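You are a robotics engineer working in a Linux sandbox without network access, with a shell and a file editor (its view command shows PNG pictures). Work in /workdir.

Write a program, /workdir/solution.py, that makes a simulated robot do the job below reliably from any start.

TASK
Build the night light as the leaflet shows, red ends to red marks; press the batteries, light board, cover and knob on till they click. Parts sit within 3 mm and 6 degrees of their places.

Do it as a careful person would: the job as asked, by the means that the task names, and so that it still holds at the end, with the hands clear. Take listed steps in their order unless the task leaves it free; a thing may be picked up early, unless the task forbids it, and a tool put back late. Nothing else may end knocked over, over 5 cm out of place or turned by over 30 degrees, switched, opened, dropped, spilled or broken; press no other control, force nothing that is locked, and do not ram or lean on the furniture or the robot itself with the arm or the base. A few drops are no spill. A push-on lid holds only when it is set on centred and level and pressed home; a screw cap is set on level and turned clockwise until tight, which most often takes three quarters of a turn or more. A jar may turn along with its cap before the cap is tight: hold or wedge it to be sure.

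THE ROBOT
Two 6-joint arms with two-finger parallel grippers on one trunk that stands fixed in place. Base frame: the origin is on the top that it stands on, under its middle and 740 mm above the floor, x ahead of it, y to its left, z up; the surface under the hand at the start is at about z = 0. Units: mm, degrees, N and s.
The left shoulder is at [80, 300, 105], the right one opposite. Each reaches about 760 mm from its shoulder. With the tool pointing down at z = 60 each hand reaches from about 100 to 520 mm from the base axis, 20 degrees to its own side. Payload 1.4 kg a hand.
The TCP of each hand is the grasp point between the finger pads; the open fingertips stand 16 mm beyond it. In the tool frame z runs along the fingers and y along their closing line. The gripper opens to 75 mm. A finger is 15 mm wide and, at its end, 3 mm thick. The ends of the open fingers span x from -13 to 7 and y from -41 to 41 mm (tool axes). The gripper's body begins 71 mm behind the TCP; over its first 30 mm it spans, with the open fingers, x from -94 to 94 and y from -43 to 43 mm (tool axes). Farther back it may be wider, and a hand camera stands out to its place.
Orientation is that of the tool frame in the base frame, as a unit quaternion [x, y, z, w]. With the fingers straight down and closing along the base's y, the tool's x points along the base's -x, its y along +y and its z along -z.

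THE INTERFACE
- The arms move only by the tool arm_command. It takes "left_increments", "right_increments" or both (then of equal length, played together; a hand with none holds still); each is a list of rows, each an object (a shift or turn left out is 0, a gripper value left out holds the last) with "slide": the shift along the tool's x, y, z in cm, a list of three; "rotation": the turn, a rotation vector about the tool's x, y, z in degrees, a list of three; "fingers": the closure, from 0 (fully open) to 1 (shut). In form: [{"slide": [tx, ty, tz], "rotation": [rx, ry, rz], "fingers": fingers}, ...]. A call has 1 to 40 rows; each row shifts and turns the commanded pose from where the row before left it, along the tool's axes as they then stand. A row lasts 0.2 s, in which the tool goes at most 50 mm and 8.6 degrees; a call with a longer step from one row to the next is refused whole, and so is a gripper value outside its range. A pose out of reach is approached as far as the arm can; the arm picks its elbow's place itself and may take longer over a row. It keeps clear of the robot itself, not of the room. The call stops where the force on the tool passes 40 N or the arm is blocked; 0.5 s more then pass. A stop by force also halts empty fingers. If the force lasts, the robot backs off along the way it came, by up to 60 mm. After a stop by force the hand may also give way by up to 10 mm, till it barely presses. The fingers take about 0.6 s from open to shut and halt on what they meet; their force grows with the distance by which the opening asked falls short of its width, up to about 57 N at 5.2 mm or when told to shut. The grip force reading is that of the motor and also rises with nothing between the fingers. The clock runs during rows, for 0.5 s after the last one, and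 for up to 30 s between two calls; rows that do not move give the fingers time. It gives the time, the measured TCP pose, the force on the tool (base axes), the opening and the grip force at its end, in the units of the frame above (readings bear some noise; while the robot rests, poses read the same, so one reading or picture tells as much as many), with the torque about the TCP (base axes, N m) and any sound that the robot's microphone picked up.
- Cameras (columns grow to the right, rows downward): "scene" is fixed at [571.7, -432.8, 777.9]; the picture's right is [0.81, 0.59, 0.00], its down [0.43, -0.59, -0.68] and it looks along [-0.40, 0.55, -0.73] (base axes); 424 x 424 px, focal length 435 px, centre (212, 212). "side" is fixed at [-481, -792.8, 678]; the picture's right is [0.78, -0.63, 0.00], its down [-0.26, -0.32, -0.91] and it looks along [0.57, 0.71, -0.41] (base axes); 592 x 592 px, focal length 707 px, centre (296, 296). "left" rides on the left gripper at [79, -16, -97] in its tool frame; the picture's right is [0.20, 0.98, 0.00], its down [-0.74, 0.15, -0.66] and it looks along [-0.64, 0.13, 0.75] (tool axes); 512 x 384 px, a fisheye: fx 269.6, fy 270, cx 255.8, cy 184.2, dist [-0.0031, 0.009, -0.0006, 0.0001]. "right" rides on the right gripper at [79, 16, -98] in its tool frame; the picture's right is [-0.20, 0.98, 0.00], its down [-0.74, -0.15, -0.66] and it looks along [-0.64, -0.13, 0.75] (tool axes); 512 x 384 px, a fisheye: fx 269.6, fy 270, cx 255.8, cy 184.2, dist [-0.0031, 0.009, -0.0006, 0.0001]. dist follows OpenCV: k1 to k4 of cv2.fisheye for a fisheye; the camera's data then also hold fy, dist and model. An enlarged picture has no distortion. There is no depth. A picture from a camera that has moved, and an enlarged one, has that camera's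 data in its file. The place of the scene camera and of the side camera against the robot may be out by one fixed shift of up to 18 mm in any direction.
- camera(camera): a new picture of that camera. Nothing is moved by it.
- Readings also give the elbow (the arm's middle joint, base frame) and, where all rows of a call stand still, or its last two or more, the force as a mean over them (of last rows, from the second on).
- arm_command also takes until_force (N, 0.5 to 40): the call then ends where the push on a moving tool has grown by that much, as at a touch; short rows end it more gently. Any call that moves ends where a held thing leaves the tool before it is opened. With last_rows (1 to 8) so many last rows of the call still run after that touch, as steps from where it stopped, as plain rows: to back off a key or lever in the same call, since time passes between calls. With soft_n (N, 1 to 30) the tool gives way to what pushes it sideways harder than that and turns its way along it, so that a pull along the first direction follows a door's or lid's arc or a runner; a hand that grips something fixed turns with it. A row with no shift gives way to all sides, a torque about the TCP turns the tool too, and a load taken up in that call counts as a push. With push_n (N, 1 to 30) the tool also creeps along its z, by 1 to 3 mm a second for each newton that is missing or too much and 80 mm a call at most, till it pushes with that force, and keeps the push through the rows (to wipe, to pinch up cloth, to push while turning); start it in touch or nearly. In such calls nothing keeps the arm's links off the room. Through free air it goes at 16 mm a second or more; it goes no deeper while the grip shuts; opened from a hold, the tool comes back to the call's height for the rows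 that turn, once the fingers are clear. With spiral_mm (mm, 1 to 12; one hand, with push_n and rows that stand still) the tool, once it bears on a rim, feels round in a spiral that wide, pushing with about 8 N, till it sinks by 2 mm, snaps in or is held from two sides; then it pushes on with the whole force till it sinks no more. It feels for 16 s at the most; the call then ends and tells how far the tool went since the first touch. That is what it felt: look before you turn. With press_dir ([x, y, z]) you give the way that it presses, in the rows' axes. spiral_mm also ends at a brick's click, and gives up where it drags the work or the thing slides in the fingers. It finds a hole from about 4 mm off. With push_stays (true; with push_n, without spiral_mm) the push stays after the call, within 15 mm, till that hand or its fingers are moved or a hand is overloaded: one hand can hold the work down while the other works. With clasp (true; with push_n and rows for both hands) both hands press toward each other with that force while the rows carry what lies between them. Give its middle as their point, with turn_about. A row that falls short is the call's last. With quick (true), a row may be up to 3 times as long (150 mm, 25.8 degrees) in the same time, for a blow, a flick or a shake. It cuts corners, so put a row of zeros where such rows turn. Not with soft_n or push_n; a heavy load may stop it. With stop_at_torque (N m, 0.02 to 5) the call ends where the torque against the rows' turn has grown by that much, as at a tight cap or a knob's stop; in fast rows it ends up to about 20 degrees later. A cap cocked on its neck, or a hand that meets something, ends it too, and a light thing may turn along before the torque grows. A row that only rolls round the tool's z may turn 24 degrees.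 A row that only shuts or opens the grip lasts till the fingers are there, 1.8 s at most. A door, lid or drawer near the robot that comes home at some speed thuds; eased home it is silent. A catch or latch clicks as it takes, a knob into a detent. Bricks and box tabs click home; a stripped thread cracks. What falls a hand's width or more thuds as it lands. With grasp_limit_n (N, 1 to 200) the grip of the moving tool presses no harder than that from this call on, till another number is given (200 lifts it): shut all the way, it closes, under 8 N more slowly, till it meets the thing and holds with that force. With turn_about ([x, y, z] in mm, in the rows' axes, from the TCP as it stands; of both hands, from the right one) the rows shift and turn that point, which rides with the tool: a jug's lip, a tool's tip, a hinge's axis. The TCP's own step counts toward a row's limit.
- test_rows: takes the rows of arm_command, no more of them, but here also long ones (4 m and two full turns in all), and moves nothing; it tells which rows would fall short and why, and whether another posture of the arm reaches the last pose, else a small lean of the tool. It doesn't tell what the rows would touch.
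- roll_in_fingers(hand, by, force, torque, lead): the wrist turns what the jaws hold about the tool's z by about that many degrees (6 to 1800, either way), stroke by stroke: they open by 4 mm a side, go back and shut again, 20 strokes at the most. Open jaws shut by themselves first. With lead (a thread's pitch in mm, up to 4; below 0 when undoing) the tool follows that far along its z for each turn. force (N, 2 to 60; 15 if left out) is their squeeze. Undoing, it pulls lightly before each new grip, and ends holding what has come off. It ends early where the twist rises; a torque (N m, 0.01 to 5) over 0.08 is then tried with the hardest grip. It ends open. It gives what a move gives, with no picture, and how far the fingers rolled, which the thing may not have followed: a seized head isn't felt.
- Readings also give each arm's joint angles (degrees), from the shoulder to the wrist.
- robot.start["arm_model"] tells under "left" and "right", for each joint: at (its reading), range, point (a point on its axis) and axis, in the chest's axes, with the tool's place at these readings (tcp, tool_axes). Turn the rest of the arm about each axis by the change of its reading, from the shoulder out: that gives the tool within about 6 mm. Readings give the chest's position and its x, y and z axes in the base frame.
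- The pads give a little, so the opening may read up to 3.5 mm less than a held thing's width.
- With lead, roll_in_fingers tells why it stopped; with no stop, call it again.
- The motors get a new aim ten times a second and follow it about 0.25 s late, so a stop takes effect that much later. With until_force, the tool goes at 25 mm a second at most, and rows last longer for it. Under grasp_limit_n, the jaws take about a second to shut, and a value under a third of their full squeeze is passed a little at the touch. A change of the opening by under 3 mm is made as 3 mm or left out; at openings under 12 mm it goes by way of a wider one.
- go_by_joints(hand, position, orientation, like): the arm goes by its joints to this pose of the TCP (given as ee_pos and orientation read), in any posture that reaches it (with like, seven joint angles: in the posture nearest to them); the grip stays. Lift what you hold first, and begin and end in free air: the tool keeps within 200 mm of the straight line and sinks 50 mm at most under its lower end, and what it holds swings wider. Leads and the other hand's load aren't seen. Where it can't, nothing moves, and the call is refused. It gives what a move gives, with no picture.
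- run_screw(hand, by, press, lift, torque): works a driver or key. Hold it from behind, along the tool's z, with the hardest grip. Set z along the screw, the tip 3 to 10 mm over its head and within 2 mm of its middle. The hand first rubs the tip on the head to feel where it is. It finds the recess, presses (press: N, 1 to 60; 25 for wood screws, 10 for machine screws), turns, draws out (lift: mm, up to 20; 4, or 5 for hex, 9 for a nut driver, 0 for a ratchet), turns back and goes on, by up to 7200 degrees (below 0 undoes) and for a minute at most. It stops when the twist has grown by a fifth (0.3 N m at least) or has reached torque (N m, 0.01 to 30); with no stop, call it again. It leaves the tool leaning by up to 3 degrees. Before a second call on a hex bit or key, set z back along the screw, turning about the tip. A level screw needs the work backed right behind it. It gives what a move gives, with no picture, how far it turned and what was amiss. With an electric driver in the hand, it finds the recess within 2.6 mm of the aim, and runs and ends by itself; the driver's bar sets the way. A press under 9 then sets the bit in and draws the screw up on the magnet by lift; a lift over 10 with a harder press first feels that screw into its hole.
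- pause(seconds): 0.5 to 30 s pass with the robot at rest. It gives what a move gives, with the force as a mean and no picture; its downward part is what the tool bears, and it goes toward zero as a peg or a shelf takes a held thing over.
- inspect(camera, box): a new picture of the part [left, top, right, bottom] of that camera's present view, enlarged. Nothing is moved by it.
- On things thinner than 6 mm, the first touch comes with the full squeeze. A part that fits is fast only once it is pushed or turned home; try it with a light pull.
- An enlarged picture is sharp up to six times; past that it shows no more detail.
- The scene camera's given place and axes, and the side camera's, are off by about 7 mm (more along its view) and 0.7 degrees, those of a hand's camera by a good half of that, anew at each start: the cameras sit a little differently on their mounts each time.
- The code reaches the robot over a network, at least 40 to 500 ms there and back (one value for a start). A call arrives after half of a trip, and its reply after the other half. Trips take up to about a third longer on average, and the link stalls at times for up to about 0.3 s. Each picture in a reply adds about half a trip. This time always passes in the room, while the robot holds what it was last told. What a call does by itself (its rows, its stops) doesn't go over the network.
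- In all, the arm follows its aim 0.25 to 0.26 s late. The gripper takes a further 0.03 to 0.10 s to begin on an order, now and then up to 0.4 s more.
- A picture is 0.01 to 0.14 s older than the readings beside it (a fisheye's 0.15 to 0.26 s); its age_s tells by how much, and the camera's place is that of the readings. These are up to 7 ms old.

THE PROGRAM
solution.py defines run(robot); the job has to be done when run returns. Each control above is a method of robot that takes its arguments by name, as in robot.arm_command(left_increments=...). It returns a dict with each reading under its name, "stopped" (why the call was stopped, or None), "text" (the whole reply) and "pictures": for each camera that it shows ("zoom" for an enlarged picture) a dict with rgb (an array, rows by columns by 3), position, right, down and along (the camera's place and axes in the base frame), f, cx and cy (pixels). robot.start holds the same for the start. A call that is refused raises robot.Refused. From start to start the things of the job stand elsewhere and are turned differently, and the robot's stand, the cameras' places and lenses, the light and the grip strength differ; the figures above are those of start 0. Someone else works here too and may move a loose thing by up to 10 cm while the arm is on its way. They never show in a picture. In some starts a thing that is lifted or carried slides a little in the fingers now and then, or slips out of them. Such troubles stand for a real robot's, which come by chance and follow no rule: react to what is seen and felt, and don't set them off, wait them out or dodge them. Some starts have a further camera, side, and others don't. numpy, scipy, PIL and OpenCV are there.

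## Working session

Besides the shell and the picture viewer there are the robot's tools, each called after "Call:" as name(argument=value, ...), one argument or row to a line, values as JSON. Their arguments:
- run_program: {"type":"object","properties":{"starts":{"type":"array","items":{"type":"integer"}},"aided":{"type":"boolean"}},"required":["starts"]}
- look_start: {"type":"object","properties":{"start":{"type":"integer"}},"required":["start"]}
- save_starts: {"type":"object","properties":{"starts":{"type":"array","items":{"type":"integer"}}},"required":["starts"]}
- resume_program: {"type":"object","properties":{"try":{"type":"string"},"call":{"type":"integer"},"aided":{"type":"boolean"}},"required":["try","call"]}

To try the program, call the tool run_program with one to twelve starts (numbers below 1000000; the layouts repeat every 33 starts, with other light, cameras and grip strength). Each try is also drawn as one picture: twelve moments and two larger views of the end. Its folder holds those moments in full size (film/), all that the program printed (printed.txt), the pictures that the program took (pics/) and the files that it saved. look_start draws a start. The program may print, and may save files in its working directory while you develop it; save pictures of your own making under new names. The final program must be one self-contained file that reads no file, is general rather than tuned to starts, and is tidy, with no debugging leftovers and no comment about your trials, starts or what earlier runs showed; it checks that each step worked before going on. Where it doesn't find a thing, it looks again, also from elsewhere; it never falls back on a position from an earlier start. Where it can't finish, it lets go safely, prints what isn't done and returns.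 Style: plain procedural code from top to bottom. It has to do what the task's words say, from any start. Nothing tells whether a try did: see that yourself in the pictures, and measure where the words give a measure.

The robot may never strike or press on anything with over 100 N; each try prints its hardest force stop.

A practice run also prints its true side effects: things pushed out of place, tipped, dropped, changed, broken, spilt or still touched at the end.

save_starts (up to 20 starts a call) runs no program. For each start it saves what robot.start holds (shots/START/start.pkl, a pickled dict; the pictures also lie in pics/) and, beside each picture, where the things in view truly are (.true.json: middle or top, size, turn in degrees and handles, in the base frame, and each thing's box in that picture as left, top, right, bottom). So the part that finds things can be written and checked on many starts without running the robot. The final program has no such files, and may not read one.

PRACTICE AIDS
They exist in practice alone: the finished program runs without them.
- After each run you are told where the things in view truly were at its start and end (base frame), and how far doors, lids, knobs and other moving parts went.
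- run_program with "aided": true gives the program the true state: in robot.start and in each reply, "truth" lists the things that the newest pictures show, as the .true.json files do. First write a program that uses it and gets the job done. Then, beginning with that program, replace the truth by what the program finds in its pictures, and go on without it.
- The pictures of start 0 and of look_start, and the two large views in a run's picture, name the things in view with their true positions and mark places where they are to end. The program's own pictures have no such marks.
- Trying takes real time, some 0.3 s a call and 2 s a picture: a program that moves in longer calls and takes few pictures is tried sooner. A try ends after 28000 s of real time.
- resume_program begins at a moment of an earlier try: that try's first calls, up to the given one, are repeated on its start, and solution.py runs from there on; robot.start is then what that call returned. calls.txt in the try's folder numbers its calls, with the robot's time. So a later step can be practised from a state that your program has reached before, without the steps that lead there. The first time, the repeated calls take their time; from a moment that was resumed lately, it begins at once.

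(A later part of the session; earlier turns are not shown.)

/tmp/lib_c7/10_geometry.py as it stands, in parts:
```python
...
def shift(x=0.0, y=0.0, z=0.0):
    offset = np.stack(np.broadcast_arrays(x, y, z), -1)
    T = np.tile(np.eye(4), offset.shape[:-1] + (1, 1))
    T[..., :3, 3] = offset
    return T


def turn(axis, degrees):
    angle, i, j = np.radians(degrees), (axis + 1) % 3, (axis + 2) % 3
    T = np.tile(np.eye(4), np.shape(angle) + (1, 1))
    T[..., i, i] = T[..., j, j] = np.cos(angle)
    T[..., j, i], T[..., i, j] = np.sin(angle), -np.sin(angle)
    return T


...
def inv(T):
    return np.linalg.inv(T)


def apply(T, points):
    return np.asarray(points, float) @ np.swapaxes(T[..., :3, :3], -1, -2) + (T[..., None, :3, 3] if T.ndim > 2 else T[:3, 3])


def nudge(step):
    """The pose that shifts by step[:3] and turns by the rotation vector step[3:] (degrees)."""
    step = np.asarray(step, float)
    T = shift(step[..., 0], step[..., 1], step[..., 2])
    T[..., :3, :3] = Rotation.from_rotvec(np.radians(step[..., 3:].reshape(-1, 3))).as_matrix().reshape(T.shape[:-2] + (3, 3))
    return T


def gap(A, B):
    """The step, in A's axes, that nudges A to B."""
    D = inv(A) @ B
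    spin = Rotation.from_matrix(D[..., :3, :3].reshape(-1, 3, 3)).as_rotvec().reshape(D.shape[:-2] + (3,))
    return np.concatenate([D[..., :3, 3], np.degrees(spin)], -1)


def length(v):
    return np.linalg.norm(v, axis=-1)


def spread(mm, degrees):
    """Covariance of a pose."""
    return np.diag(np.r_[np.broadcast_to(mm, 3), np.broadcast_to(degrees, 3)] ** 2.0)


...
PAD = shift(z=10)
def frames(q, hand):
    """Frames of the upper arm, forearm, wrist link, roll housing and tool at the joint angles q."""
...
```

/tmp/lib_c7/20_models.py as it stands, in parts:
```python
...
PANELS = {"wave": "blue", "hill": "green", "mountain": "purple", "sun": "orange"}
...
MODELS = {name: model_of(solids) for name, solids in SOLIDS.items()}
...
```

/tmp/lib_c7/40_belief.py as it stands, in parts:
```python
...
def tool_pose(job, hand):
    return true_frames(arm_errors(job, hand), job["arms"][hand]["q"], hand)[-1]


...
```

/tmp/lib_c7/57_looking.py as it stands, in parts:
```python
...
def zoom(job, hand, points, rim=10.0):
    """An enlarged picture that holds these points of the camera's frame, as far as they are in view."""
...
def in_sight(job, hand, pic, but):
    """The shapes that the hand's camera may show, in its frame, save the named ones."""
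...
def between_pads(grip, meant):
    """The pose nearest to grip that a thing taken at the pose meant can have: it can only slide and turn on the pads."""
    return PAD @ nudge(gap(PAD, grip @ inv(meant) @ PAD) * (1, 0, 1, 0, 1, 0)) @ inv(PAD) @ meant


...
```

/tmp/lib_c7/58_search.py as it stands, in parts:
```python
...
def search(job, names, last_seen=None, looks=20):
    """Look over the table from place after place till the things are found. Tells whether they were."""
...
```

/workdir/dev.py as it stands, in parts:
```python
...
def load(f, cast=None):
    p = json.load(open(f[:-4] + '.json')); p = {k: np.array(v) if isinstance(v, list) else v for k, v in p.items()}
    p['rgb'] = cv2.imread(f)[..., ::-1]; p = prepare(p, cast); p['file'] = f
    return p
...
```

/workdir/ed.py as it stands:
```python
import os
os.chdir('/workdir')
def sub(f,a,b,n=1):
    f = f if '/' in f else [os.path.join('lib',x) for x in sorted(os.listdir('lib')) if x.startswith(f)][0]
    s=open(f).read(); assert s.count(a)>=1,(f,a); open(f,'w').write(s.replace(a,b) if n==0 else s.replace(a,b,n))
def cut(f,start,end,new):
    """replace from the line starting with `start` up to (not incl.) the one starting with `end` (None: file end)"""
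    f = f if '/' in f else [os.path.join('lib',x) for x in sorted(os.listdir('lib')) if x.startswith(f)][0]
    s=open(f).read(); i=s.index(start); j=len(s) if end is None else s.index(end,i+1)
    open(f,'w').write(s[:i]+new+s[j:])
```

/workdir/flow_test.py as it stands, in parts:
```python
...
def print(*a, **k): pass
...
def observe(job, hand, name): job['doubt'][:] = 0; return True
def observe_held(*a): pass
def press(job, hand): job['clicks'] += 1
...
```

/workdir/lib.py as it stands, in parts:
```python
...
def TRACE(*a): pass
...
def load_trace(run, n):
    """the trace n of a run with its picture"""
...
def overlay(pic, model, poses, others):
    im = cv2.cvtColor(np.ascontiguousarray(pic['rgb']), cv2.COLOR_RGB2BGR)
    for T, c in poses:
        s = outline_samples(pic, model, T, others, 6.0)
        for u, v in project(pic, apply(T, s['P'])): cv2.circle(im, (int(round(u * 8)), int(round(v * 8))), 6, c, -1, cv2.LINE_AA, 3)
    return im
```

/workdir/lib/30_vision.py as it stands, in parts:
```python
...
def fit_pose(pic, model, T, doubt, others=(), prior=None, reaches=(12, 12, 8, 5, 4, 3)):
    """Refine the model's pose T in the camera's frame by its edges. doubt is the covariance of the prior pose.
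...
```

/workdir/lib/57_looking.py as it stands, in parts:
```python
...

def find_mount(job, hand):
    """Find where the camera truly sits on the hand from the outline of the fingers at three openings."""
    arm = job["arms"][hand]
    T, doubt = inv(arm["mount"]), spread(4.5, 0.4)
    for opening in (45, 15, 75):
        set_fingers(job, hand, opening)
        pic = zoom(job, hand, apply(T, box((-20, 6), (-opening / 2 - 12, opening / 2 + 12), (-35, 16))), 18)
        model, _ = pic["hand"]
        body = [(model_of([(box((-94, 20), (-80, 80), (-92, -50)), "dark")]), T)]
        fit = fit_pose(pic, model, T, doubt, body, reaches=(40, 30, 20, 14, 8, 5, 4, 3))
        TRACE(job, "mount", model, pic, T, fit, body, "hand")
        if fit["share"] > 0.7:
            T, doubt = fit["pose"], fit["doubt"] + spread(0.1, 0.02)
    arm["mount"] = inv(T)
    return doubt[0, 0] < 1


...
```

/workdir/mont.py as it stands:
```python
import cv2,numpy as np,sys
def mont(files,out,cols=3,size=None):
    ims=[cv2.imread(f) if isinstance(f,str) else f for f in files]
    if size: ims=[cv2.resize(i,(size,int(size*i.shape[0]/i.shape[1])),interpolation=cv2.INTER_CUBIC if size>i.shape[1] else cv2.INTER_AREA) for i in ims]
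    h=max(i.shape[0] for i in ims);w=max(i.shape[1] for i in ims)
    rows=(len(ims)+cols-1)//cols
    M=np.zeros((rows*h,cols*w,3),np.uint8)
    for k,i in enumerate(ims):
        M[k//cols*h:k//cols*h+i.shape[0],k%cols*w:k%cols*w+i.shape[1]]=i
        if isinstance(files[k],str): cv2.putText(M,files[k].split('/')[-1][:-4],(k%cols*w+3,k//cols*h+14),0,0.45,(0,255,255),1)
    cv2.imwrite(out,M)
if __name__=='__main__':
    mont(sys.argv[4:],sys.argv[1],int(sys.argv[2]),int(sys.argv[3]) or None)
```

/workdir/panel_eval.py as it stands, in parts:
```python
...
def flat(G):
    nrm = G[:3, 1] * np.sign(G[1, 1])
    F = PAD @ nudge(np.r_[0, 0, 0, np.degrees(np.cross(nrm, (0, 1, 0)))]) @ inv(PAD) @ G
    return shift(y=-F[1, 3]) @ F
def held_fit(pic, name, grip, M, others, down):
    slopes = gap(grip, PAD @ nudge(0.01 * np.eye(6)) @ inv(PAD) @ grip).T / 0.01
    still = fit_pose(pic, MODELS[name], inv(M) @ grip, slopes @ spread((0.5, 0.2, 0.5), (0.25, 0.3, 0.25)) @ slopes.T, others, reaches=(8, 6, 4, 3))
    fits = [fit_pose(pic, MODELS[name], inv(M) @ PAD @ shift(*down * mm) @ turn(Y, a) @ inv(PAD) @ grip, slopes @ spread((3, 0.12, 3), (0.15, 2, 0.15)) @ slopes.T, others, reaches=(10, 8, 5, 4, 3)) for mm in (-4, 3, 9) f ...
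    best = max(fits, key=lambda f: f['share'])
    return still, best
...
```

```bash
cd /workdir && grep -A14 '===== wave' runs/018_start58/said.txt | cut -c1-140; cat > t.py <<'EOF'
exec(open('/workdir/panel_eval.py').read().split('for run in')[0])
k = 0
for run, n0, n in (('018_start58', 60, 60), ('018_start58', 60, 62), ('018_start56', 56, 59), ('018_start54', 60, 62), ('018_start62', 74, 77), ('018_start50', 118, 120)):
    t, pic, others, hand = load_trace(run, n0); M = t['mount'][hand]; grip = flat(M @ t['T']); name = t['name']
    t, pic, others, hand = load_trace(run, n)
    still, best = held_fit(pic, name, grip, M, others, -frames(t['q'][hand], hand)[-1][2, :3] * (1, 0, 1))
    cv2.imwrite(f'v/s{k}.png', overlay(pic, MODELS[name], [(inv(M) @ grip, (255, 0, 255))], others)); k += 1
EOF
rm -f v/*.png; python t.py; python mont.py v/a.png 3 512 v/s?.png
```

```text
[239 485s] ===== wave right score 140 True out [0. 0. 1.] pitch 5
[242 499s]   #59 observe rack share 0.96 n 192 odd 3 moved [-0.1 -0.4  1.6 -0.  -0.7  0.2]
[245 504s] closed wave 3.1 [-0.5  0.1 -0.9  0.2 -0.1 -0.2]
[247 506s]   #60 held wave share 0.93 n 67 odd -1 moved [ 0.  -0.2 -0.5  0.  -0.   0.1]
[249 512s]   #61 observe cover share 0.92 n 271 odd 3 moved [ 1.6 -1.1  0.4 -0.5  0.1 -0. ]
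[250 512s]   #62 held wave share 1.00 n 54 odd -1 moved [ 0.1 -0.4 -5.1 -0.4 -1.   0. ]
[252 514s]   #63 observe cover share 0.95 n 265 odd 1 moved [ 0.1  0.4  0.3 -0.1 -0.   0. ]
[255 519s] try wave cover (0, 0) 5
[256 521s] down wave [ -4.6  -0.1  12.2   9.3   0.1 179.7] [2.1 2.8 1.4]
[257 523s] down wave [   0.6   -1.2   12.4  -11.4   -0.4 -179.5] [3.5 2.9 1. ]
[258 525s] down wave [  0.2   0.4   8.7   5.3   0.5 179.5] [-1.6 -2.2 -1.3]
[259 528s] down wave [ -0.7   0.7   1.1   1.2  -0.1 179.9] [-0.4  0.1  0.2]
[263 532s]   #64 observe wave share 1.00 n 89 odd 1 moved [ 0.5 -0.8 -0.4 -0.1  0.   0.4]
[263 532s] ===== hill right score 130 True out [0. 0. 1.] pitch 10
[265 538s]   #65 observe rack share 0.77 n 181 odd 3 moved [-0.7  0.3  0.2  0.3 -0.5 -0.1]
```

View /workdir/v/a.png

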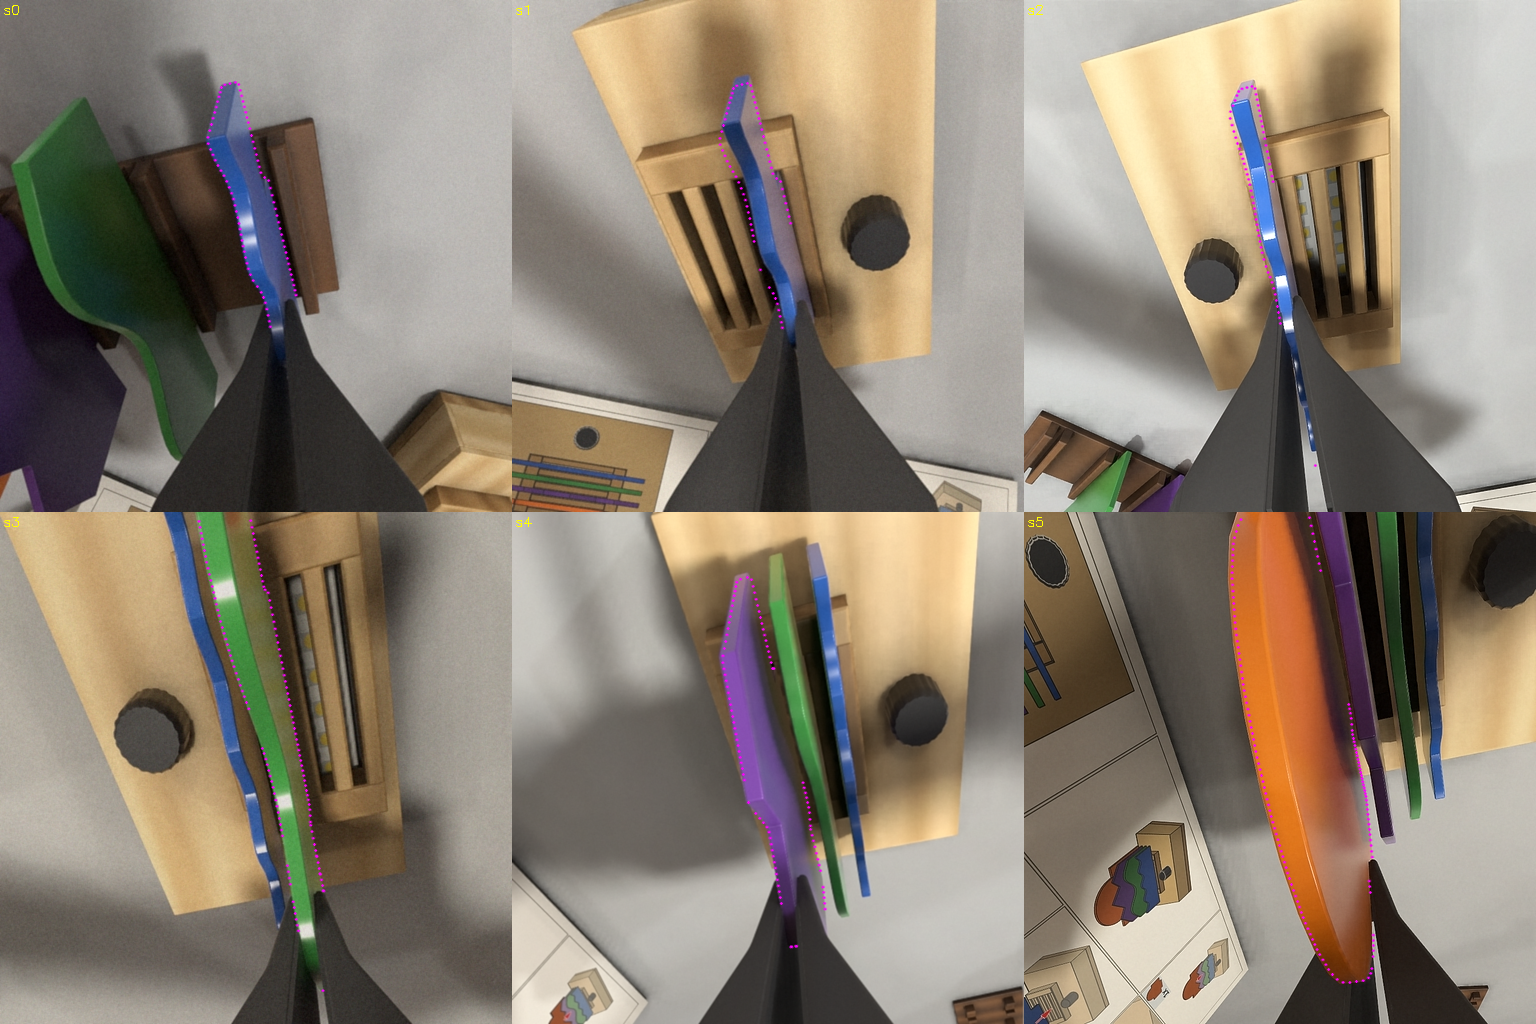

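```bash
cd /workdir && python - <<'EOF'
from ed import *
cut('57','def observe_held','def find_mount','''def fit_held(pic, name, grip, mount, others, down):
    """The pose of a thing in the fingers: about as before, unless it is clearly seen to have slid on the pads, most likely down.

    A panel shows edge-on, so its plane is taken from the pads."""
    slopes = gap(grip, PAD @ nudge(0.01 * np.eye(6)) @ inv(PAD) @ grip).T / 0.01
    give, first = (0.15, 0.5) if name in PANELS else (0.8, 3.0)

    def fitted(start, mm, lead):
        doubt = slopes @ spread((mm, give, mm), (1.3 * give, 0.65 * mm, 1.3 * give)) @ slopes.T
        fit = fit_pose(pic, MODELS[name], inv(mount) @ start, doubt, others, reaches=(12, 10, 8, 5, 4, 3))
        off_plane = abs(gap(PAD, mount @ fit["pose"] @ inv(grip) @ PAD)[Y]) / give
        return {**fit, "merit": lead + fit["share"] * (fit["count"] >= 15) - 0.045 * off_plane}

    fits = [fitted(grip, first, 0.13)]
    if fits[0]["merit"] < 0.95:
        fits += [fitted(PAD @ shift(*down * mm) @ turn(Y, a) @ inv(PAD) @ grip, 3.0, 0) for mm in (-4, 3, 9) for a in (-5, 0, 5)]
    return max(fits, key=lambda fit: fit["merit"])


def observe_held(job, hand):
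    """See how a thing sits in the fingers."""
    arm = job["arms"][hand]
    name, grip = arm["holds"], between_pads(arm["grip"], arm["meant"])
    pic = zoom(job, hand, apply(inv(arm["mount"]) @ grip, MODELS[name]["points"]), 16)
    others = in_sight(job, hand, pic, [name])
    fit = fit_held(pic, name, grip, arm["mount"], others, -tool_pose(job, hand)[Z, :3] * (1, 0, 1))
    TRACE(job, "held", MODELS[name], pic, inv(arm["mount"]) @ grip, fit, others, name)
    if fit["merit"] > 0.58:
        seen = arm["mount"] @ fit["pose"]
        arm["grip"] = between_pads(seen, arm["meant"]) if name in PANELS else seen


''')
EOF
cat > panel_eval.py <<'EOF'
exec(open('/workdir/lib.py').read())
import re
def flat(G):
    nrm = G[:3, 1] * np.sign(G[1, 1])
    F = PAD @ nudge(np.r_[0, 0, 0, np.degrees(np.cross(nrm, (0, 1, 0)))]) @ inv(PAD) @ G
    return shift(y=-F[1, 3]) @ F
for run in sorted(glob.glob('runs/' + sys.argv[1])):
    L = pickle.load(open(run + '/log.pkl', 'rb')); tr = {t['n']: t for t in L['traces']}
    grip = None; done = set(); out = ''; tries = 0
    for l in open(run + '/said.txt'):
        if '=====' in l:
            if '[' in out: print(out)
            grip = None; out = ''; tries = 0
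        if ' try ' in l: tries += 1; out += ' |' if out else ''
        m = re.search(r'#(\d+) held ', l)
        if not m or tr[int(m[1])]['call'] in done or tries > 1: continue
        done.add(tr[int(m[1])]['call'])
        t, pic, others, hand = load_trace(run[5:], int(m[1])); M = t['mount'][hand]; name = t['name']
        down = -frames(t['q'][hand], hand)[-1][2, :3] * (1, 0, 1)
        if name not in PANELS:
            f = fit_held(pic, name, M @ t['T'], M, others, down)
            old = max([x for x in L['traces'] if x['call'] == t['call']], key=lambda x: x['fit']['share'])['fit']
            d = gap(old['pose'], f['pose'])
            if length(d[:3]) > 0.7 or f['merit'] < 0.6: print(run[5:], m[1], name, 'old %.2f new %.2f %.2f' % (old['share'], f['share'], f['merit']), gap(t['T'], old['pose']).round(1), gap(t['T'], f['pose']).round(1))
            continue
        if grip is None: grip = first = flat(M @ t['T']); out = '%s %-8s' % (run[5:], name)
        f = fit_held(pic, name, grip, M, others, down)
        out += '  #%s %.2f' % (m[1], f['merit'])
        if f['merit'] > 0.58: grip = flat(M @ f['pose'])
        if length(gap(first, grip)[:3]) > 1.5: out += ' ' + str(gap(first, grip)[[0, 2, 4]].round(1))
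    if '[' in out: print(out)
EOF
time python panel_eval.py '018*'
```

```text
018_start50 wave      #62 1.02  #64 0.98 [-0.5 -5.6 -0.2] |
018_start50 hill      #68 0.75 [  5.5 -11.5  -3. ]  #70 0.75 [-2.9 -9.6  3.6] |  #72 0.95 [  5.6 -13.6  -2.6] | | | | | | |
018_start53 mountain  #69 1.06  #71 0.68 [ 2.5 -2.5 -1.7] |
018_start53 sun       #76 1.04  #78 1.06 [-0.2 -1.5 -0.7] |
018_start56 wave      #56 0.93  #59 0.97 [-0.9 -6.7  0.3] |
018_start57 mountain  #114 0.97  #116 1.06 |  #118 1.10 [ 1.6  0.  -0.5] | | | | | |
018_start57 mountain  #153 1.00 [ 1.6  0.7 -0.3]  #155 1.05 [ 2.1  0.7 -0.4] |  #157 1.04 [ 2.5  0.4 -0.6] | | | | | |
018_start57 sun       #208 1.11  #211 1.10 [ 1.4  0.7 -0.5] |  #214 1.07 | | | | | | |
018_start57 sun       #243 1.09 [1.1 1.  0.4]  #245 1.05 [1.2 1.1 0.4] |
018_start58 18 first battery old 0.74 new 0.73 0.80 [ 1.2 -4.5 -6.6 -0.4 -1.   0.6] [ 1.  -4.  -5.9 -0.3 -0.7  0.3]
018_start58 wave      #60 1.01  #62 0.97 [ 0.2 -5.  -1.5] |
018_start62 42 board old 0.72 new 0.73 0.82 [ 3.  -0.3  4.8 -0.5 -3.2 -0.1] [ 0.4  0.8  0.6  0.3 -0.5  0.5]
018_start62 sun       #83 0.77  #85 0.81 [-1.2  1.1  0.2] |
018_start62 sun       #89 0.74 [-5.   3.1  0.5]  #92 1.08 [-4.2  1.2 -0.2] |
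real	0m58.084s
user	1m45.421s
sys	0m0.639s
```

```bash
cd /workdir && grep -A6 '#41 \|#42 ' runs/018_start62/said.txt | cut -c1-140 | head -16; cat > t.py <<'EOF'
exec(open('/workdir/panel_eval.py').read().split('for run in')[0])
def null(run, n, grip, give=0.15, mm=0.5):
    t, pic, others, hand = load_trace(run, n); M = t['mount'][hand]; name = t['name']
    slopes = gap(grip, PAD @ nudge(0.01 * np.eye(6)) @ inv(PAD) @ grip).T / 0.01
    for reaches in ((12, 10, 8, 5, 4, 3), (8, 6, 4, 3), (5, 4, 3), (4, 3)):
        f = fit_pose(pic, MODELS[name], inv(M) @ grip, slopes @ spread((mm, give, mm), (1.3 * give, 0.65 * mm, 1.3 * give)) @ slopes.T, others, reaches=reaches)
        print(run, n, reaches, '%.2f' % f['share'], gap(PAD, M @ f['pose'] @ inv(grip) @ PAD).round(2))
t, pic, others, hand = load_trace('018_start50', 68); M = t['mount'][hand]
f = fit_held(pic, 'hill', flat(M @ t['T']), M, others, np.array([0, 0, 1.]))
null('018_start50', 70, flat(M @ f['pose']))
for run, n0, n in (('018_start53', 69, 71), ('018_start54', 60, 62), ('018_start62', 74, 77), ('018_start50', 68, 68), ('018_start56', 56, 59)):
    t, pic, others, hand = load_trace(run, n0); null(run, n, flat(t['mount'][hand] @ t['T']))
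t, pic, others, hand = load_trace('018_start62', 42); M = t['mount'][hand]
f = fit_held(pic, 'board', M @ t['T'], M, others, np.array([0, 0, 1.]))
cv2.imwrite('v/a.png', overlay(pic, MODELS['board'], [(t['fit']['pose'], (255, 0, 255)), (f['pose'], (0, 255, 0))], others))
EOF
rm -f v/*.png; python t.py
```

```text
[130 257s]   #41 observe base share 0.95 n 275 odd 1 moved [ 0.9  0.3 -0.   0.1  0.3  0.1]
[131 257s]   #42 held board share 0.72 n 188 odd -1 moved [ 3.  -0.3  4.8 -0.5 -3.2 -0.1]
[133 260s]   #43 observe base share 0.96 n 353 odd 3 moved [ 1.1 -0.2 -0.2 -0.   0.  -0.2]
[138 266s]     unsettled [ 0.2  1.1  1.5 -0.1  0.4 -0.1]
[138 266s] try board base (0, 0) 2
[139 268s] down board [-0.3 -0.7  3.4 -0.1 -0.   0. ] [-0.7  0.2  3.3]
[142 274s]   pressed 16 True
[147 280s]   #44 observe board share 0.90 n 247 odd 3 moved [-0.2 -1.1  1.4 -0.9 -1.   0. ]
018_start50 70 (12, 10, 8, 5, 4, 3) 0.67 [ 0.08 -0.21 -0.5  -0.36  0.29 -0.23]
018_start50 70 (8, 6, 4, 3) 0.67 [ 0.09 -0.21 -0.49 -0.35  0.29 -0.23]
018_start50 70 (5, 4, 3) 0.84 [-0.04  0.05  0.21  0.05 -0.09  0.05]
018_start50 70 (4, 3) 0.85 [-0.04  0.05  0.22  0.05 -0.09  0.05]
018_start53 71 (12, 10, 8, 5, 4, 3) 0.49 [ 0.56 -0.19  0.62  1.76 -0.13  0.28]
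018_start53 71 (8, 6, 4, 3) 0.70 [ 0.54  0.06  0.56  0.04 -0.33  0.16]
018_start53 71 (5, 4, 3) 0.52 [ 0.55  0.05  0.58  0.1  -0.35  0.15]
018_start53 71 (4, 3) 0.52 [ 0.53  0.04  0.59  0.07 -0.36  0.17]
018_start54 62 (12, 10, 8, 5, 4, 3) 0.61 [ 0.56 -0.07  0.    0.03 -0.04 -0.1 ]
018_start54 62 (8, 6, 4, 3) 0.60 [ 0.52 -0.08 -0.    0.03 -0.04 -0.1 ]
018_start54 62 (5, 4, 3) 0.61 [ 0.51 -0.08  0.    0.04 -0.04 -0.1 ]
018_start54 62 (4, 3) 0.63 [ 0.37 -0.08 -0.05  0.03 -0.03 -0.1 ]
018_start62 77 (12, 10, 8, 5, 4, 3) 0.65 [ 0.83 -0.09 -0.09  0.03  0.08 -0.26]
018_start62 77 (8, 6, 4, 3) 0.64 [ 0.82 -0.09 -0.09  0.05  0.08 -0.25]
018_start62 77 (5, 4, 3) 0.64 [ 0.82 -0.09 -0.09  0.05  0.08 -0.25]
018_start62 77 (4, 3) 0.64 [ 0.8  -0.09 -0.11  0.03  0.1  -0.26]
018_start50 68 (12, 10, 8, 5, 4, 3) 0.66 [ 0.23  0.69  0.98  0.1  -0.34  0.85]
018_start50 68 (8, 6, 4, 3) 0.66 [ 0.26  0.69  1.    0.1  -0.34  0.85]
018_start50 68 (5, 4, 3) 0.66 [ 0.23  0.69  0.98  0.1  -0.34  0.85]
018_start50 68 (4, 3) 0.32 [-0.41  0.72  0.81 -0.02 -0.13  0.46]
018_start56 59 (12, 10, 8, 5, 4, 3) 0.83 [ 1.22  0.32  0.65  0.24 -0.15  0.26]
018_start56 59 (8, 6, 4, 3) 0.82 [ 1.19  0.31  0.65  0.24 -0.12  0.26]
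018_start56 59 (5, 4, 3) 0.81 [ 1.2   0.32  0.65  0.23 -0.12  0.26]
018_start56 59 (4, 3) 0.89 [ 1.24  0.32  0.68  0.23 -0.17  0.25]
```

View /workdir/v/a.png

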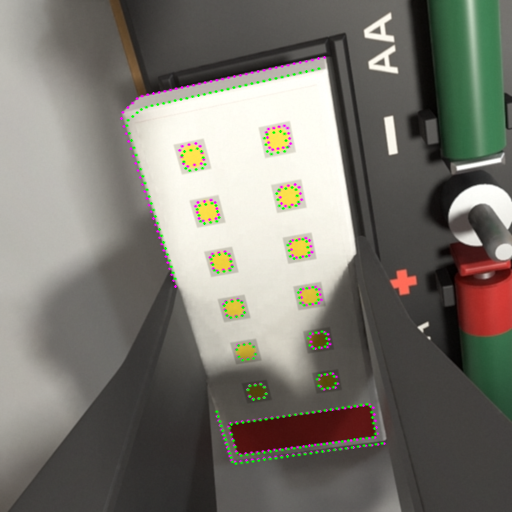

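```bash
cd /workdir && python - <<'EOF'
from ed import *
sub('57','reaches=(12, 10, 8, 5, 4, 3))\n        off_plane','reaches=np.geomspace(4 + 3 * mm, 3, 6))\n        off_plane')
EOF
python panel_eval.py '018*'; python - <<'EOF'
exec(open('/workdir/lib.py').read())
import re
# statistics of the sweep
for run in sorted(glob.glob('runs/018*')):
    rows = []; name = None
    for l in open(run + '/said.txt'):
        m = re.search(r'try (wave|hill|mountain|sun) cover', l)
        if m:
            if rows and '57' not in run: print(run[9:], '%-8s' % name, ' '.join(rows))
            rows = []; name = m[1]
        if 'try' in l and not m: 
            if rows and '57' not in run: print(run[9:], '%-8s' % name, ' '.join(rows))
            rows = []; name = None
        m = re.search(r'down \w+ \[(.*?)\]', l)
        if m and name: v = np.array(m[1].split(), float); rows.append('(%5.1f %4.1f %4.1f)' % tuple(v[:3]))
    if rows and '57' not in run: print(run[9:], '%-8s' % name, ' '.join(rows))
EOF
```

```text
018_start49 hill      #73 0.96  #75 0.76 [ 3.1 -2.4 -1.5] |  #77 0.85 [ 2.3 -1.8 -1.2] |
018_start50 wave      #62 1.01  #64 0.98 [-0.5 -5.6 -0.2] |
018_start50 hill      #68 0.75 [  5.5 -11.5  -3. ]  #70 0.76 [-2.7 -9.7  3.5] |  #72 0.95 [  5.7 -13.6  -2.6] | | | | | | |
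018_start56 wave      #56 0.93  #59 0.97 [-0.9 -6.7  0.3] |
018_start57 mountain  #114 0.97  #116 1.06 |  #118 1.08 [ 1.5  0.1 -0.5] | | | | | |
018_start57 mountain  #153 0.95 [ 3.6 -0.2 -1. ]  #155 1.08 [ 3.6 -0.1 -1. ] |  #157 1.09 [ 3.8 -0.1 -1.1] | | | | | |
018_start57 sun       #208 1.11  #211 1.10 [ 1.4  0.7 -0.5] |  #214 1.07 | | | | | | |
018_start57 sun       #243 1.09  #245 1.06 [1.2 1.1 0.3] |
018_start58 18 first battery old 0.74 new 0.74 0.81 [ 1.2 -4.5 -6.6 -0.4 -1.   0.6] [ 1.  -3.8 -5.6 -0.2 -0.9  0.5]
018_start58 wave      #60 1.01  #62 0.97 [ 0.2 -5.  -1.5] |
018_start62 42 board old 0.72 new 0.73 0.82 [ 3.  -0.3  4.8 -0.5 -3.2 -0.1] [ 0.4  0.8  0.6  0.3 -0.5  0.5]
018_start62 sun       #83 0.77  #85 0.79 [-1.2  1.1  0.2] |
018_start62 sun       #89 0.74 [-5.   3.1  0.5]  #92 1.08 [-4.2  1.2 -0.1] |
start47 wave     ( -5.5 -0.5 12.7) (  1.8  0.1 14.0) (  0.8 -0.3  9.5) ( -0.4 -0.2 -0.5)
start47 hill     ( -4.5 -0.4 12.8) (  1.6 -0.3 13.4) (  0.8 -0.8  8.0) ( -0.3 -0.5 -1.2)
start47 mountain ( -4.9 -0.3 11.0) (  1.0  0.0 10.3) ( -0.2 -0.0  5.0) ( -0.5 -0.3 -0.2)
start47 sun      ( -4.8 -0.1 12.3) (  1.4 -0.3 13.2) (  0.2 -0.5  8.7) ( -0.0 -0.5 -0.4)
start49 wave     ( -5.5  0.3 12.1) (  6.6  0.5 13.6) (  5.1  1.6 11.6)
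start49 wave     ( -5.0  0.2 13.4) (  3.1  0.1 14.2) (  0.5  0.1  6.7) ( -0.8  0.6 -2.1)
start49 hill     (  5.4  0.4 12.5) ( -6.4  0.6 12.9) ( -4.7  0.8 10.5)
start49 hill     (  5.3 -0.3 12.2) ( -1.4 -0.3 13.0) (  0.0 -0.6  7.0) (  0.6  0.1 -2.5)
start49 mountain ( -5.8 -0.1 11.2) (  0.7  0.7  9.4) (  0.5 -0.5  4.4) (  0.4 -0.5  1.2)
start49 sun      ( -4.5 -0.5 12.5) (  0.6  0.6  8.7) (  0.2 -0.6  3.1) (  0.2 -1.5 -0.1)
start50 wave     ( -5.6 -0.6 11.7) (  1.1 -0.3 12.9) ( -0.1 -0.7  7.7) ( -1.1  0.1  0.6)
start50 hill     ( -5.5  0.4 11.8) ( -2.8 -0.4 13.8) ( -3.8  0.3  9.0) ( -5.4  0.2  9.9)
start50 hill     ( -5.7 -0.1 14.4) ( -3.8 -0.3 15.0) ( -5.8 -0.2 14.2)
start50 hill     ( -7.3  0.6 18.9)
start50 hill     ( -8.3 -0.2 16.1)
start50 hill     ( -4.2  0.5 16.6)
start50 hill     ( -7.7  0.2 16.4)
start50 hill     ( -5.2 -2.1 11.5) (  7.2 -0.2 10.9) (  5.7 -2.1  8.5) (  5.2 -1.6  6.8)
start50 hill     ( -4.9 -0.7 11.7) (  4.7 -0.6 11.1) (  3.2 -0.4  6.7) (  2.4  0.2  0.7)
start50 mountain ( -5.0 -0.1 11.5) (  1.4 -0.7 13.1) (  0.3 -0.4  8.0) ( -0.5 -0.2 -0.0)
start50 sun      ( -4.5  0.1 11.0) (  1.3  0.9 10.5) (  0.4  0.4  6.4) ( -0.7  0.3 -0.1)
start52 wave     ( -5.2 -0.2 12.0) (  0.7 -0.6 11.2) ( -0.1  0.4  8.0) ( -0.7  0.1 -0.3)
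start52 hill     ( -4.8 -0.1 12.8) (  0.5 -0.9 12.0) ( -0.2  0.0  7.7) ( -1.5  0.4 -0.8)
start52 mountain ( -4.9 -0.1 12.4) (  1.1  0.2 13.7) ( -0.2  0.8  8.8) ( -1.5  0.6 -1.3)
start52 sun      ( -4.7 -0.5 12.5) (  7.9  0.6 11.7) (  7.9 -0.2  8.4) (  7.9 -0.3  2.5)
start53 wave     ( -5.1 -0.1 11.8) (  1.5 -0.4 11.6) (  0.9  0.1  7.7) ( -0.2  0.1 -0.8)
start53 hill     ( -5.1 -0.3 11.3) (  1.2 -0.4 11.9) (  0.7 -0.7  8.8) ( -0.1 -0.2 -1.2)
start53 mountain ( -4.7 -0.2 11.8) (  6.4  0.4 12.0) (  5.0  0.0  7.3) (  4.4 -0.5  0.1)
start53 sun      ( -4.6 -0.3 11.1) (  1.3 -0.5 12.4) (  0.7  0.0  8.5) ( -0.3  0.5 -0.4)
start54 wave     ( -4.9 -0.2 12.5) (  1.4 -1.0 12.4) (  1.0 -0.3  9.1) ( -0.4 -0.0 -1.4)
start54 hill     ( -4.5  1.0 12.5) (  1.3 -0.6 13.6) (  0.5  0.5  9.8) ( -0.8  1.2 -0.5)
start54 mountain ( -5.1 -0.5 11.1) (  1.0 -1.3 12.5) (  0.3 -0.3  8.7) ( -1.0  0.6 -0.3)
start54 sun      (  4.7 -0.9 12.5) ( -5.3 -0.4 13.2) ( -4.4 -0.4 10.8)
start54 sun      (  5.9 -0.6 13.0) ( -7.1  0.0 12.6) ( -4.5 -0.0  8.7) ( -3.2  1.0  6.7)
start54 sun      ( -6.7 -0.3 12.0) (  0.1  0.9 10.0) ( -0.9  0.0  2.7) ( -1.3 -0.8  0.2)
start55 wave     ( -5.1 -0.3 13.6) (  0.5 -0.6 12.6) (  0.1  0.2  7.1) ( -0.2  0.3 -0.2)
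start55 hill     ( -5.1 -0.1 12.7) (  0.9 -0.5 11.9) (  0.7 -0.0  6.1) (  0.2  0.5  0.4)
start55 mountain ( -5.5  0.8 12.6) (  0.6 -0.4 14.9) (  0.1  0.7  8.3) ( -1.3  1.0  0.8)
start55 sun      ( -5.1 -0.1 11.6) ( -0.1 -0.7 12.0) ( -0.4  0.4  5.9) ( -0.3  0.1  0.4)
start56 wave     ( -5.3  0.2 12.2) (  1.7 -0.6 11.7) (  1.3  0.2  7.1) (  0.4  1.1 -0.3)
start56 hill     (  5.0  0.8 12.4) ( -0.7  1.1 11.9) ( -0.0  0.1  6.7) (  0.4  0.2  1.9)
start56 mountain (  5.1  0.1 11.6) ( -1.6  0.0 13.2) ( -0.2 -0.3  7.6) (  0.9 -0.5  0.5)
start56 sun      (  5.6  0.4 12.1) ( -0.4  0.8 12.5) (  0.4 -0.4  7.1) (  1.6 -0.4 -1.3)
start58 wave     ( -4.6 -0.1 12.2) (  0.6 -1.2 12.4) (  0.2  0.4  8.7) ( -0.7  0.7  1.1)
start58 hill     ( -5.3  0.0 14.8) (  0.3 -1.0 15.1)
start58 hill     ( -3.6  0.0 11.6) (  0.3 -1.6 13.1) (  0.2  0.1  9.2) ( -0.8  0.2  0.2)
start58 mountain ( -4.9  0.6 12.8) (  0.7 -0.5 13.7) (  0.5  0.6  8.2) ( -0.4  0.7  1.0)
start58 sun      ( -4.7  0.2 14.2) (  0.6 -1.3 14.7) (  0.1  1.2 10.2)
start58 sun      ( -5.2  0.6 11.8) (  0.4 -0.5 12.8) (  0.2  1.0  9.0) ( -0.7  1.4  0.6)
start62 wave     ( -5.1  0.1 11.7) (  1.5 -0.4 12.6) (  0.8 -0.2  6.6) ( -0.2  0.3 -0.1)
start62 hill     ( -6.5 -0.3 11.3) (  1.5 -1.4 11.0) (  0.3 -0.2  4.4) ( -0.9 -0.2 -0.9)
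start62 mountain (  5.2 -0.5 11.0) ( -1.6 -1.0 11.3) ( -0.1 -0.3  4.8) (  0.8  0.2  0.1)
start62 sun      (  4.6  0.6 12.0) (  0.9  0.5 13.3) (  2.0  0.2  7.4) (  3.4  0.6  0.7)
```

```bash
cd /workdir && python - <<'EOF'
from ed import *
sub('57','def fitted(start, mm, lead):','def fitted(start, mm, reach, lead):')
sub('57','np.geomspace(4 + 3 * mm, 3, 6)','np.geomspace(reach, 3, 6)')
sub('57','''    fits = [fitted(grip, first, 0.13)]
    if fits[0]["merit"] < 0.95:
        fits += [fitted(PAD @ shift(*down * mm) @ turn(Y, a) @ inv(PAD) @ grip, 3.0, 0) for mm in (-4, 3, 9) for a in (-5, 0, 5)]
''','''    fits = [fitted(grip, first, reach, 0.13) for reach in (4, 8, 13)]
    if max(fit["merit"] for fit in fits) < 0.95:
        fits += [fitted(PAD @ shift(*down * mm) @ turn(Y, a) @ inv(PAD) @ grip, 3.0, 13, 0) for mm in (-4, 3, 9) for a in (-5, 0, 5)]
''')
EOF
python panel_eval.py '018*';python panel_eval.py '016*' | cut -c1-250
```

```text
018_start49 hill      #73 0.95  #75 0.79 [ 3.1 -2.4 -1.5] |  #77 0.86 [ 2.3 -1.8 -1.3] |
018_start50 wave      #62 1.01  #64 0.98 [-0.5 -5.6 -0.2] |
018_start50 hill      #68 0.75 [  5.5 -11.5  -3. ]  #70 0.97 [  5.7 -11.7  -3.1] |  #72 1.10 [  5.8 -12.   -3.1] | | | | | | |
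018_start53 sun       #76 1.04  #78 1.06 [-0.1 -1.5 -0.7] |
018_start56 38 board old 0.70 new 0.75 0.88 [ 1.2 -0.1  1.8 -0.6 -0.5  0.2] [-0.1 -0.   0.4 -0.4  0.1 -0.2]
018_start56 wave      #56 0.94  #59 0.97 [-0.9 -6.7  0.3] |
018_start57 mountain  #153 1.00 [ 1.5  0.6 -0.3]  #155 1.05 [ 2.1  0.7 -0.4] |  #157 1.04 [ 2.5  0.4 -0.5] | | | | | |
018_start57 sun       #243 1.09 [1.1 1.  0.4]  #245 1.06 [1.2 1.1 0.3] |
018_start58 18 first battery old 0.74 new 0.74 0.81 [ 1.2 -4.5 -6.6 -0.4 -1.   0.6] [ 1.  -3.8 -5.6 -0.2 -0.9  0.5]
018_start58 wave      #60 1.01  #62 0.97 [ 0.2 -5.  -1.5] |
018_start62 39 board old 0.64 new 0.75 0.86 [-1.8  0.7 -2.5 -0.1  2.3  0.4] [-0.   0.3  0.1 -0.2  0.5  0.1]
018_start62 42 board old 0.72 new 0.74 0.83 [ 3.  -0.3  4.8 -0.5 -3.2 -0.1] [ 0.3  0.8  0.6  0.3 -0.5  0.5]
018_start62 sun       #83 0.77  #85 0.80 [-1.2  1.1  0.2] |
018_start62 sun       #89 0.74 [-5.   3.1  0.5]  #92 1.08 [-4.2  1.2 -0.1] |
016_start36 42 board old 0.72 new 0.79 0.92 [-2.4 -0.   0.6 -0.1  0.4 -0.4] [-0.2 -0.  -0.   0.   0.1 -0.1]
016_start36 sun       #88 0.75  #91 0.68 [ 0.8 -4.  -1.4]  #94 0.71 [ 0.9 -4.1 -1.6]  #97 0.67 [ 1.  -4.  -1.7]  #100 0.69 [ 1.2 -3.9 -1.8]  #103 0.69 [ 1.3 -3.6 -1.8]  #106 0.68 [ 1.2 -3.  -1.6]  #109 0.74 [ 1.3 -3.  -1.6]  #112 0.72 [ 1.4 -2.8 -1.7
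016_start37 wave      #58 0.77 [-4.7  3.6  0.3]  #60 1.00 [-6.2 -2.4 -0.6]
016_start37 sun       #79 0.93  #83 1.06  #86 1.10  #89 0.95 [-6.7  0.5  2.4]  #92 1.06 [-7.1  0.4  2.6]  #95 1.05 [-7.2  0.4  2.7]  #98 1.07 [-7.3  0.3  2.8]  #101 1.05 [-7.3  0.4  2.8]  #104 1.07 [-7.6  0.3  2.9]  #108 1.04 [-7.8  0.3  3. ]  #111 1
016_start39 59 knob old 0.69 new 0.89 1.02 [-0.2 -0.   0.4  0.3 -0.9 -0.1] [ 0.2 -0.4 -0.  -3.4 -0.8  1.1]
016_start40 sun       #71 1.05 [-2.  -0.2  0.3]  #75 1.03 [-2.3 -0.   0.1]  #78 1.03 [-2.7  0.2  0.2]  #81 1.00 [-3.   0.3  0.1]  #84 1.04 [-3.2  0.5  0.2]  #87 1.05 [-3.3  0.6  0.1]  #90 1.08 [-3.3  0.8  0.1]  #93 0.78 [-3.5  0.9  0.2]  #96 1.05 [-3
016_start43 wave      #60 1.06  #62 0.98 [-2.9 -4.8  1. ]  #64 1.07 [-2.8 -4.9  1. ]
016_start43 mountain  #75 1.01  #77 0.76 [-5.4 -3.3  3.8]  #79 0.75 [-5.4 -3.3  3.8]  #81 0.86 [-5.4 -3.2  3.7]  #83 0.82 [-5.4 -3.1  3.7]
016_start45 21 first battery old 0.56 new 0.81 0.94 [-3.8  0.7  4.9 -0.   4.3  0.8] [ 0.3 -0.1 -2.8 -0.  -0.7  0.3]
016_start45 sun       #73 0.84  #76 1.02 [ 0.  -1.6 -0.3]  #78 0.98 [ 0.9 -2.2 -0.7]  #80 1.06 [ 1.6 -2.4 -1. ]  #82 1.05 [ 2.  -2.2 -1.2]  #84 1.02 [ 2.4 -2.5 -1.4]
016_start46 31 second battery old 0.97 new 0.96 1.08 [-0.7 -0.3 -0.7 -0.   0.3  0.5] [-0.4 -0.2  0.1  0.  -0.2  0.5]
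016_start46 85 knob old 0.59 new 0.92 1.04 [-0.1 -0.2 -1.   0.4 -0.3  0.1] [-0.5 -0.1  0.7 -1.4 -2.2  1.7]
```

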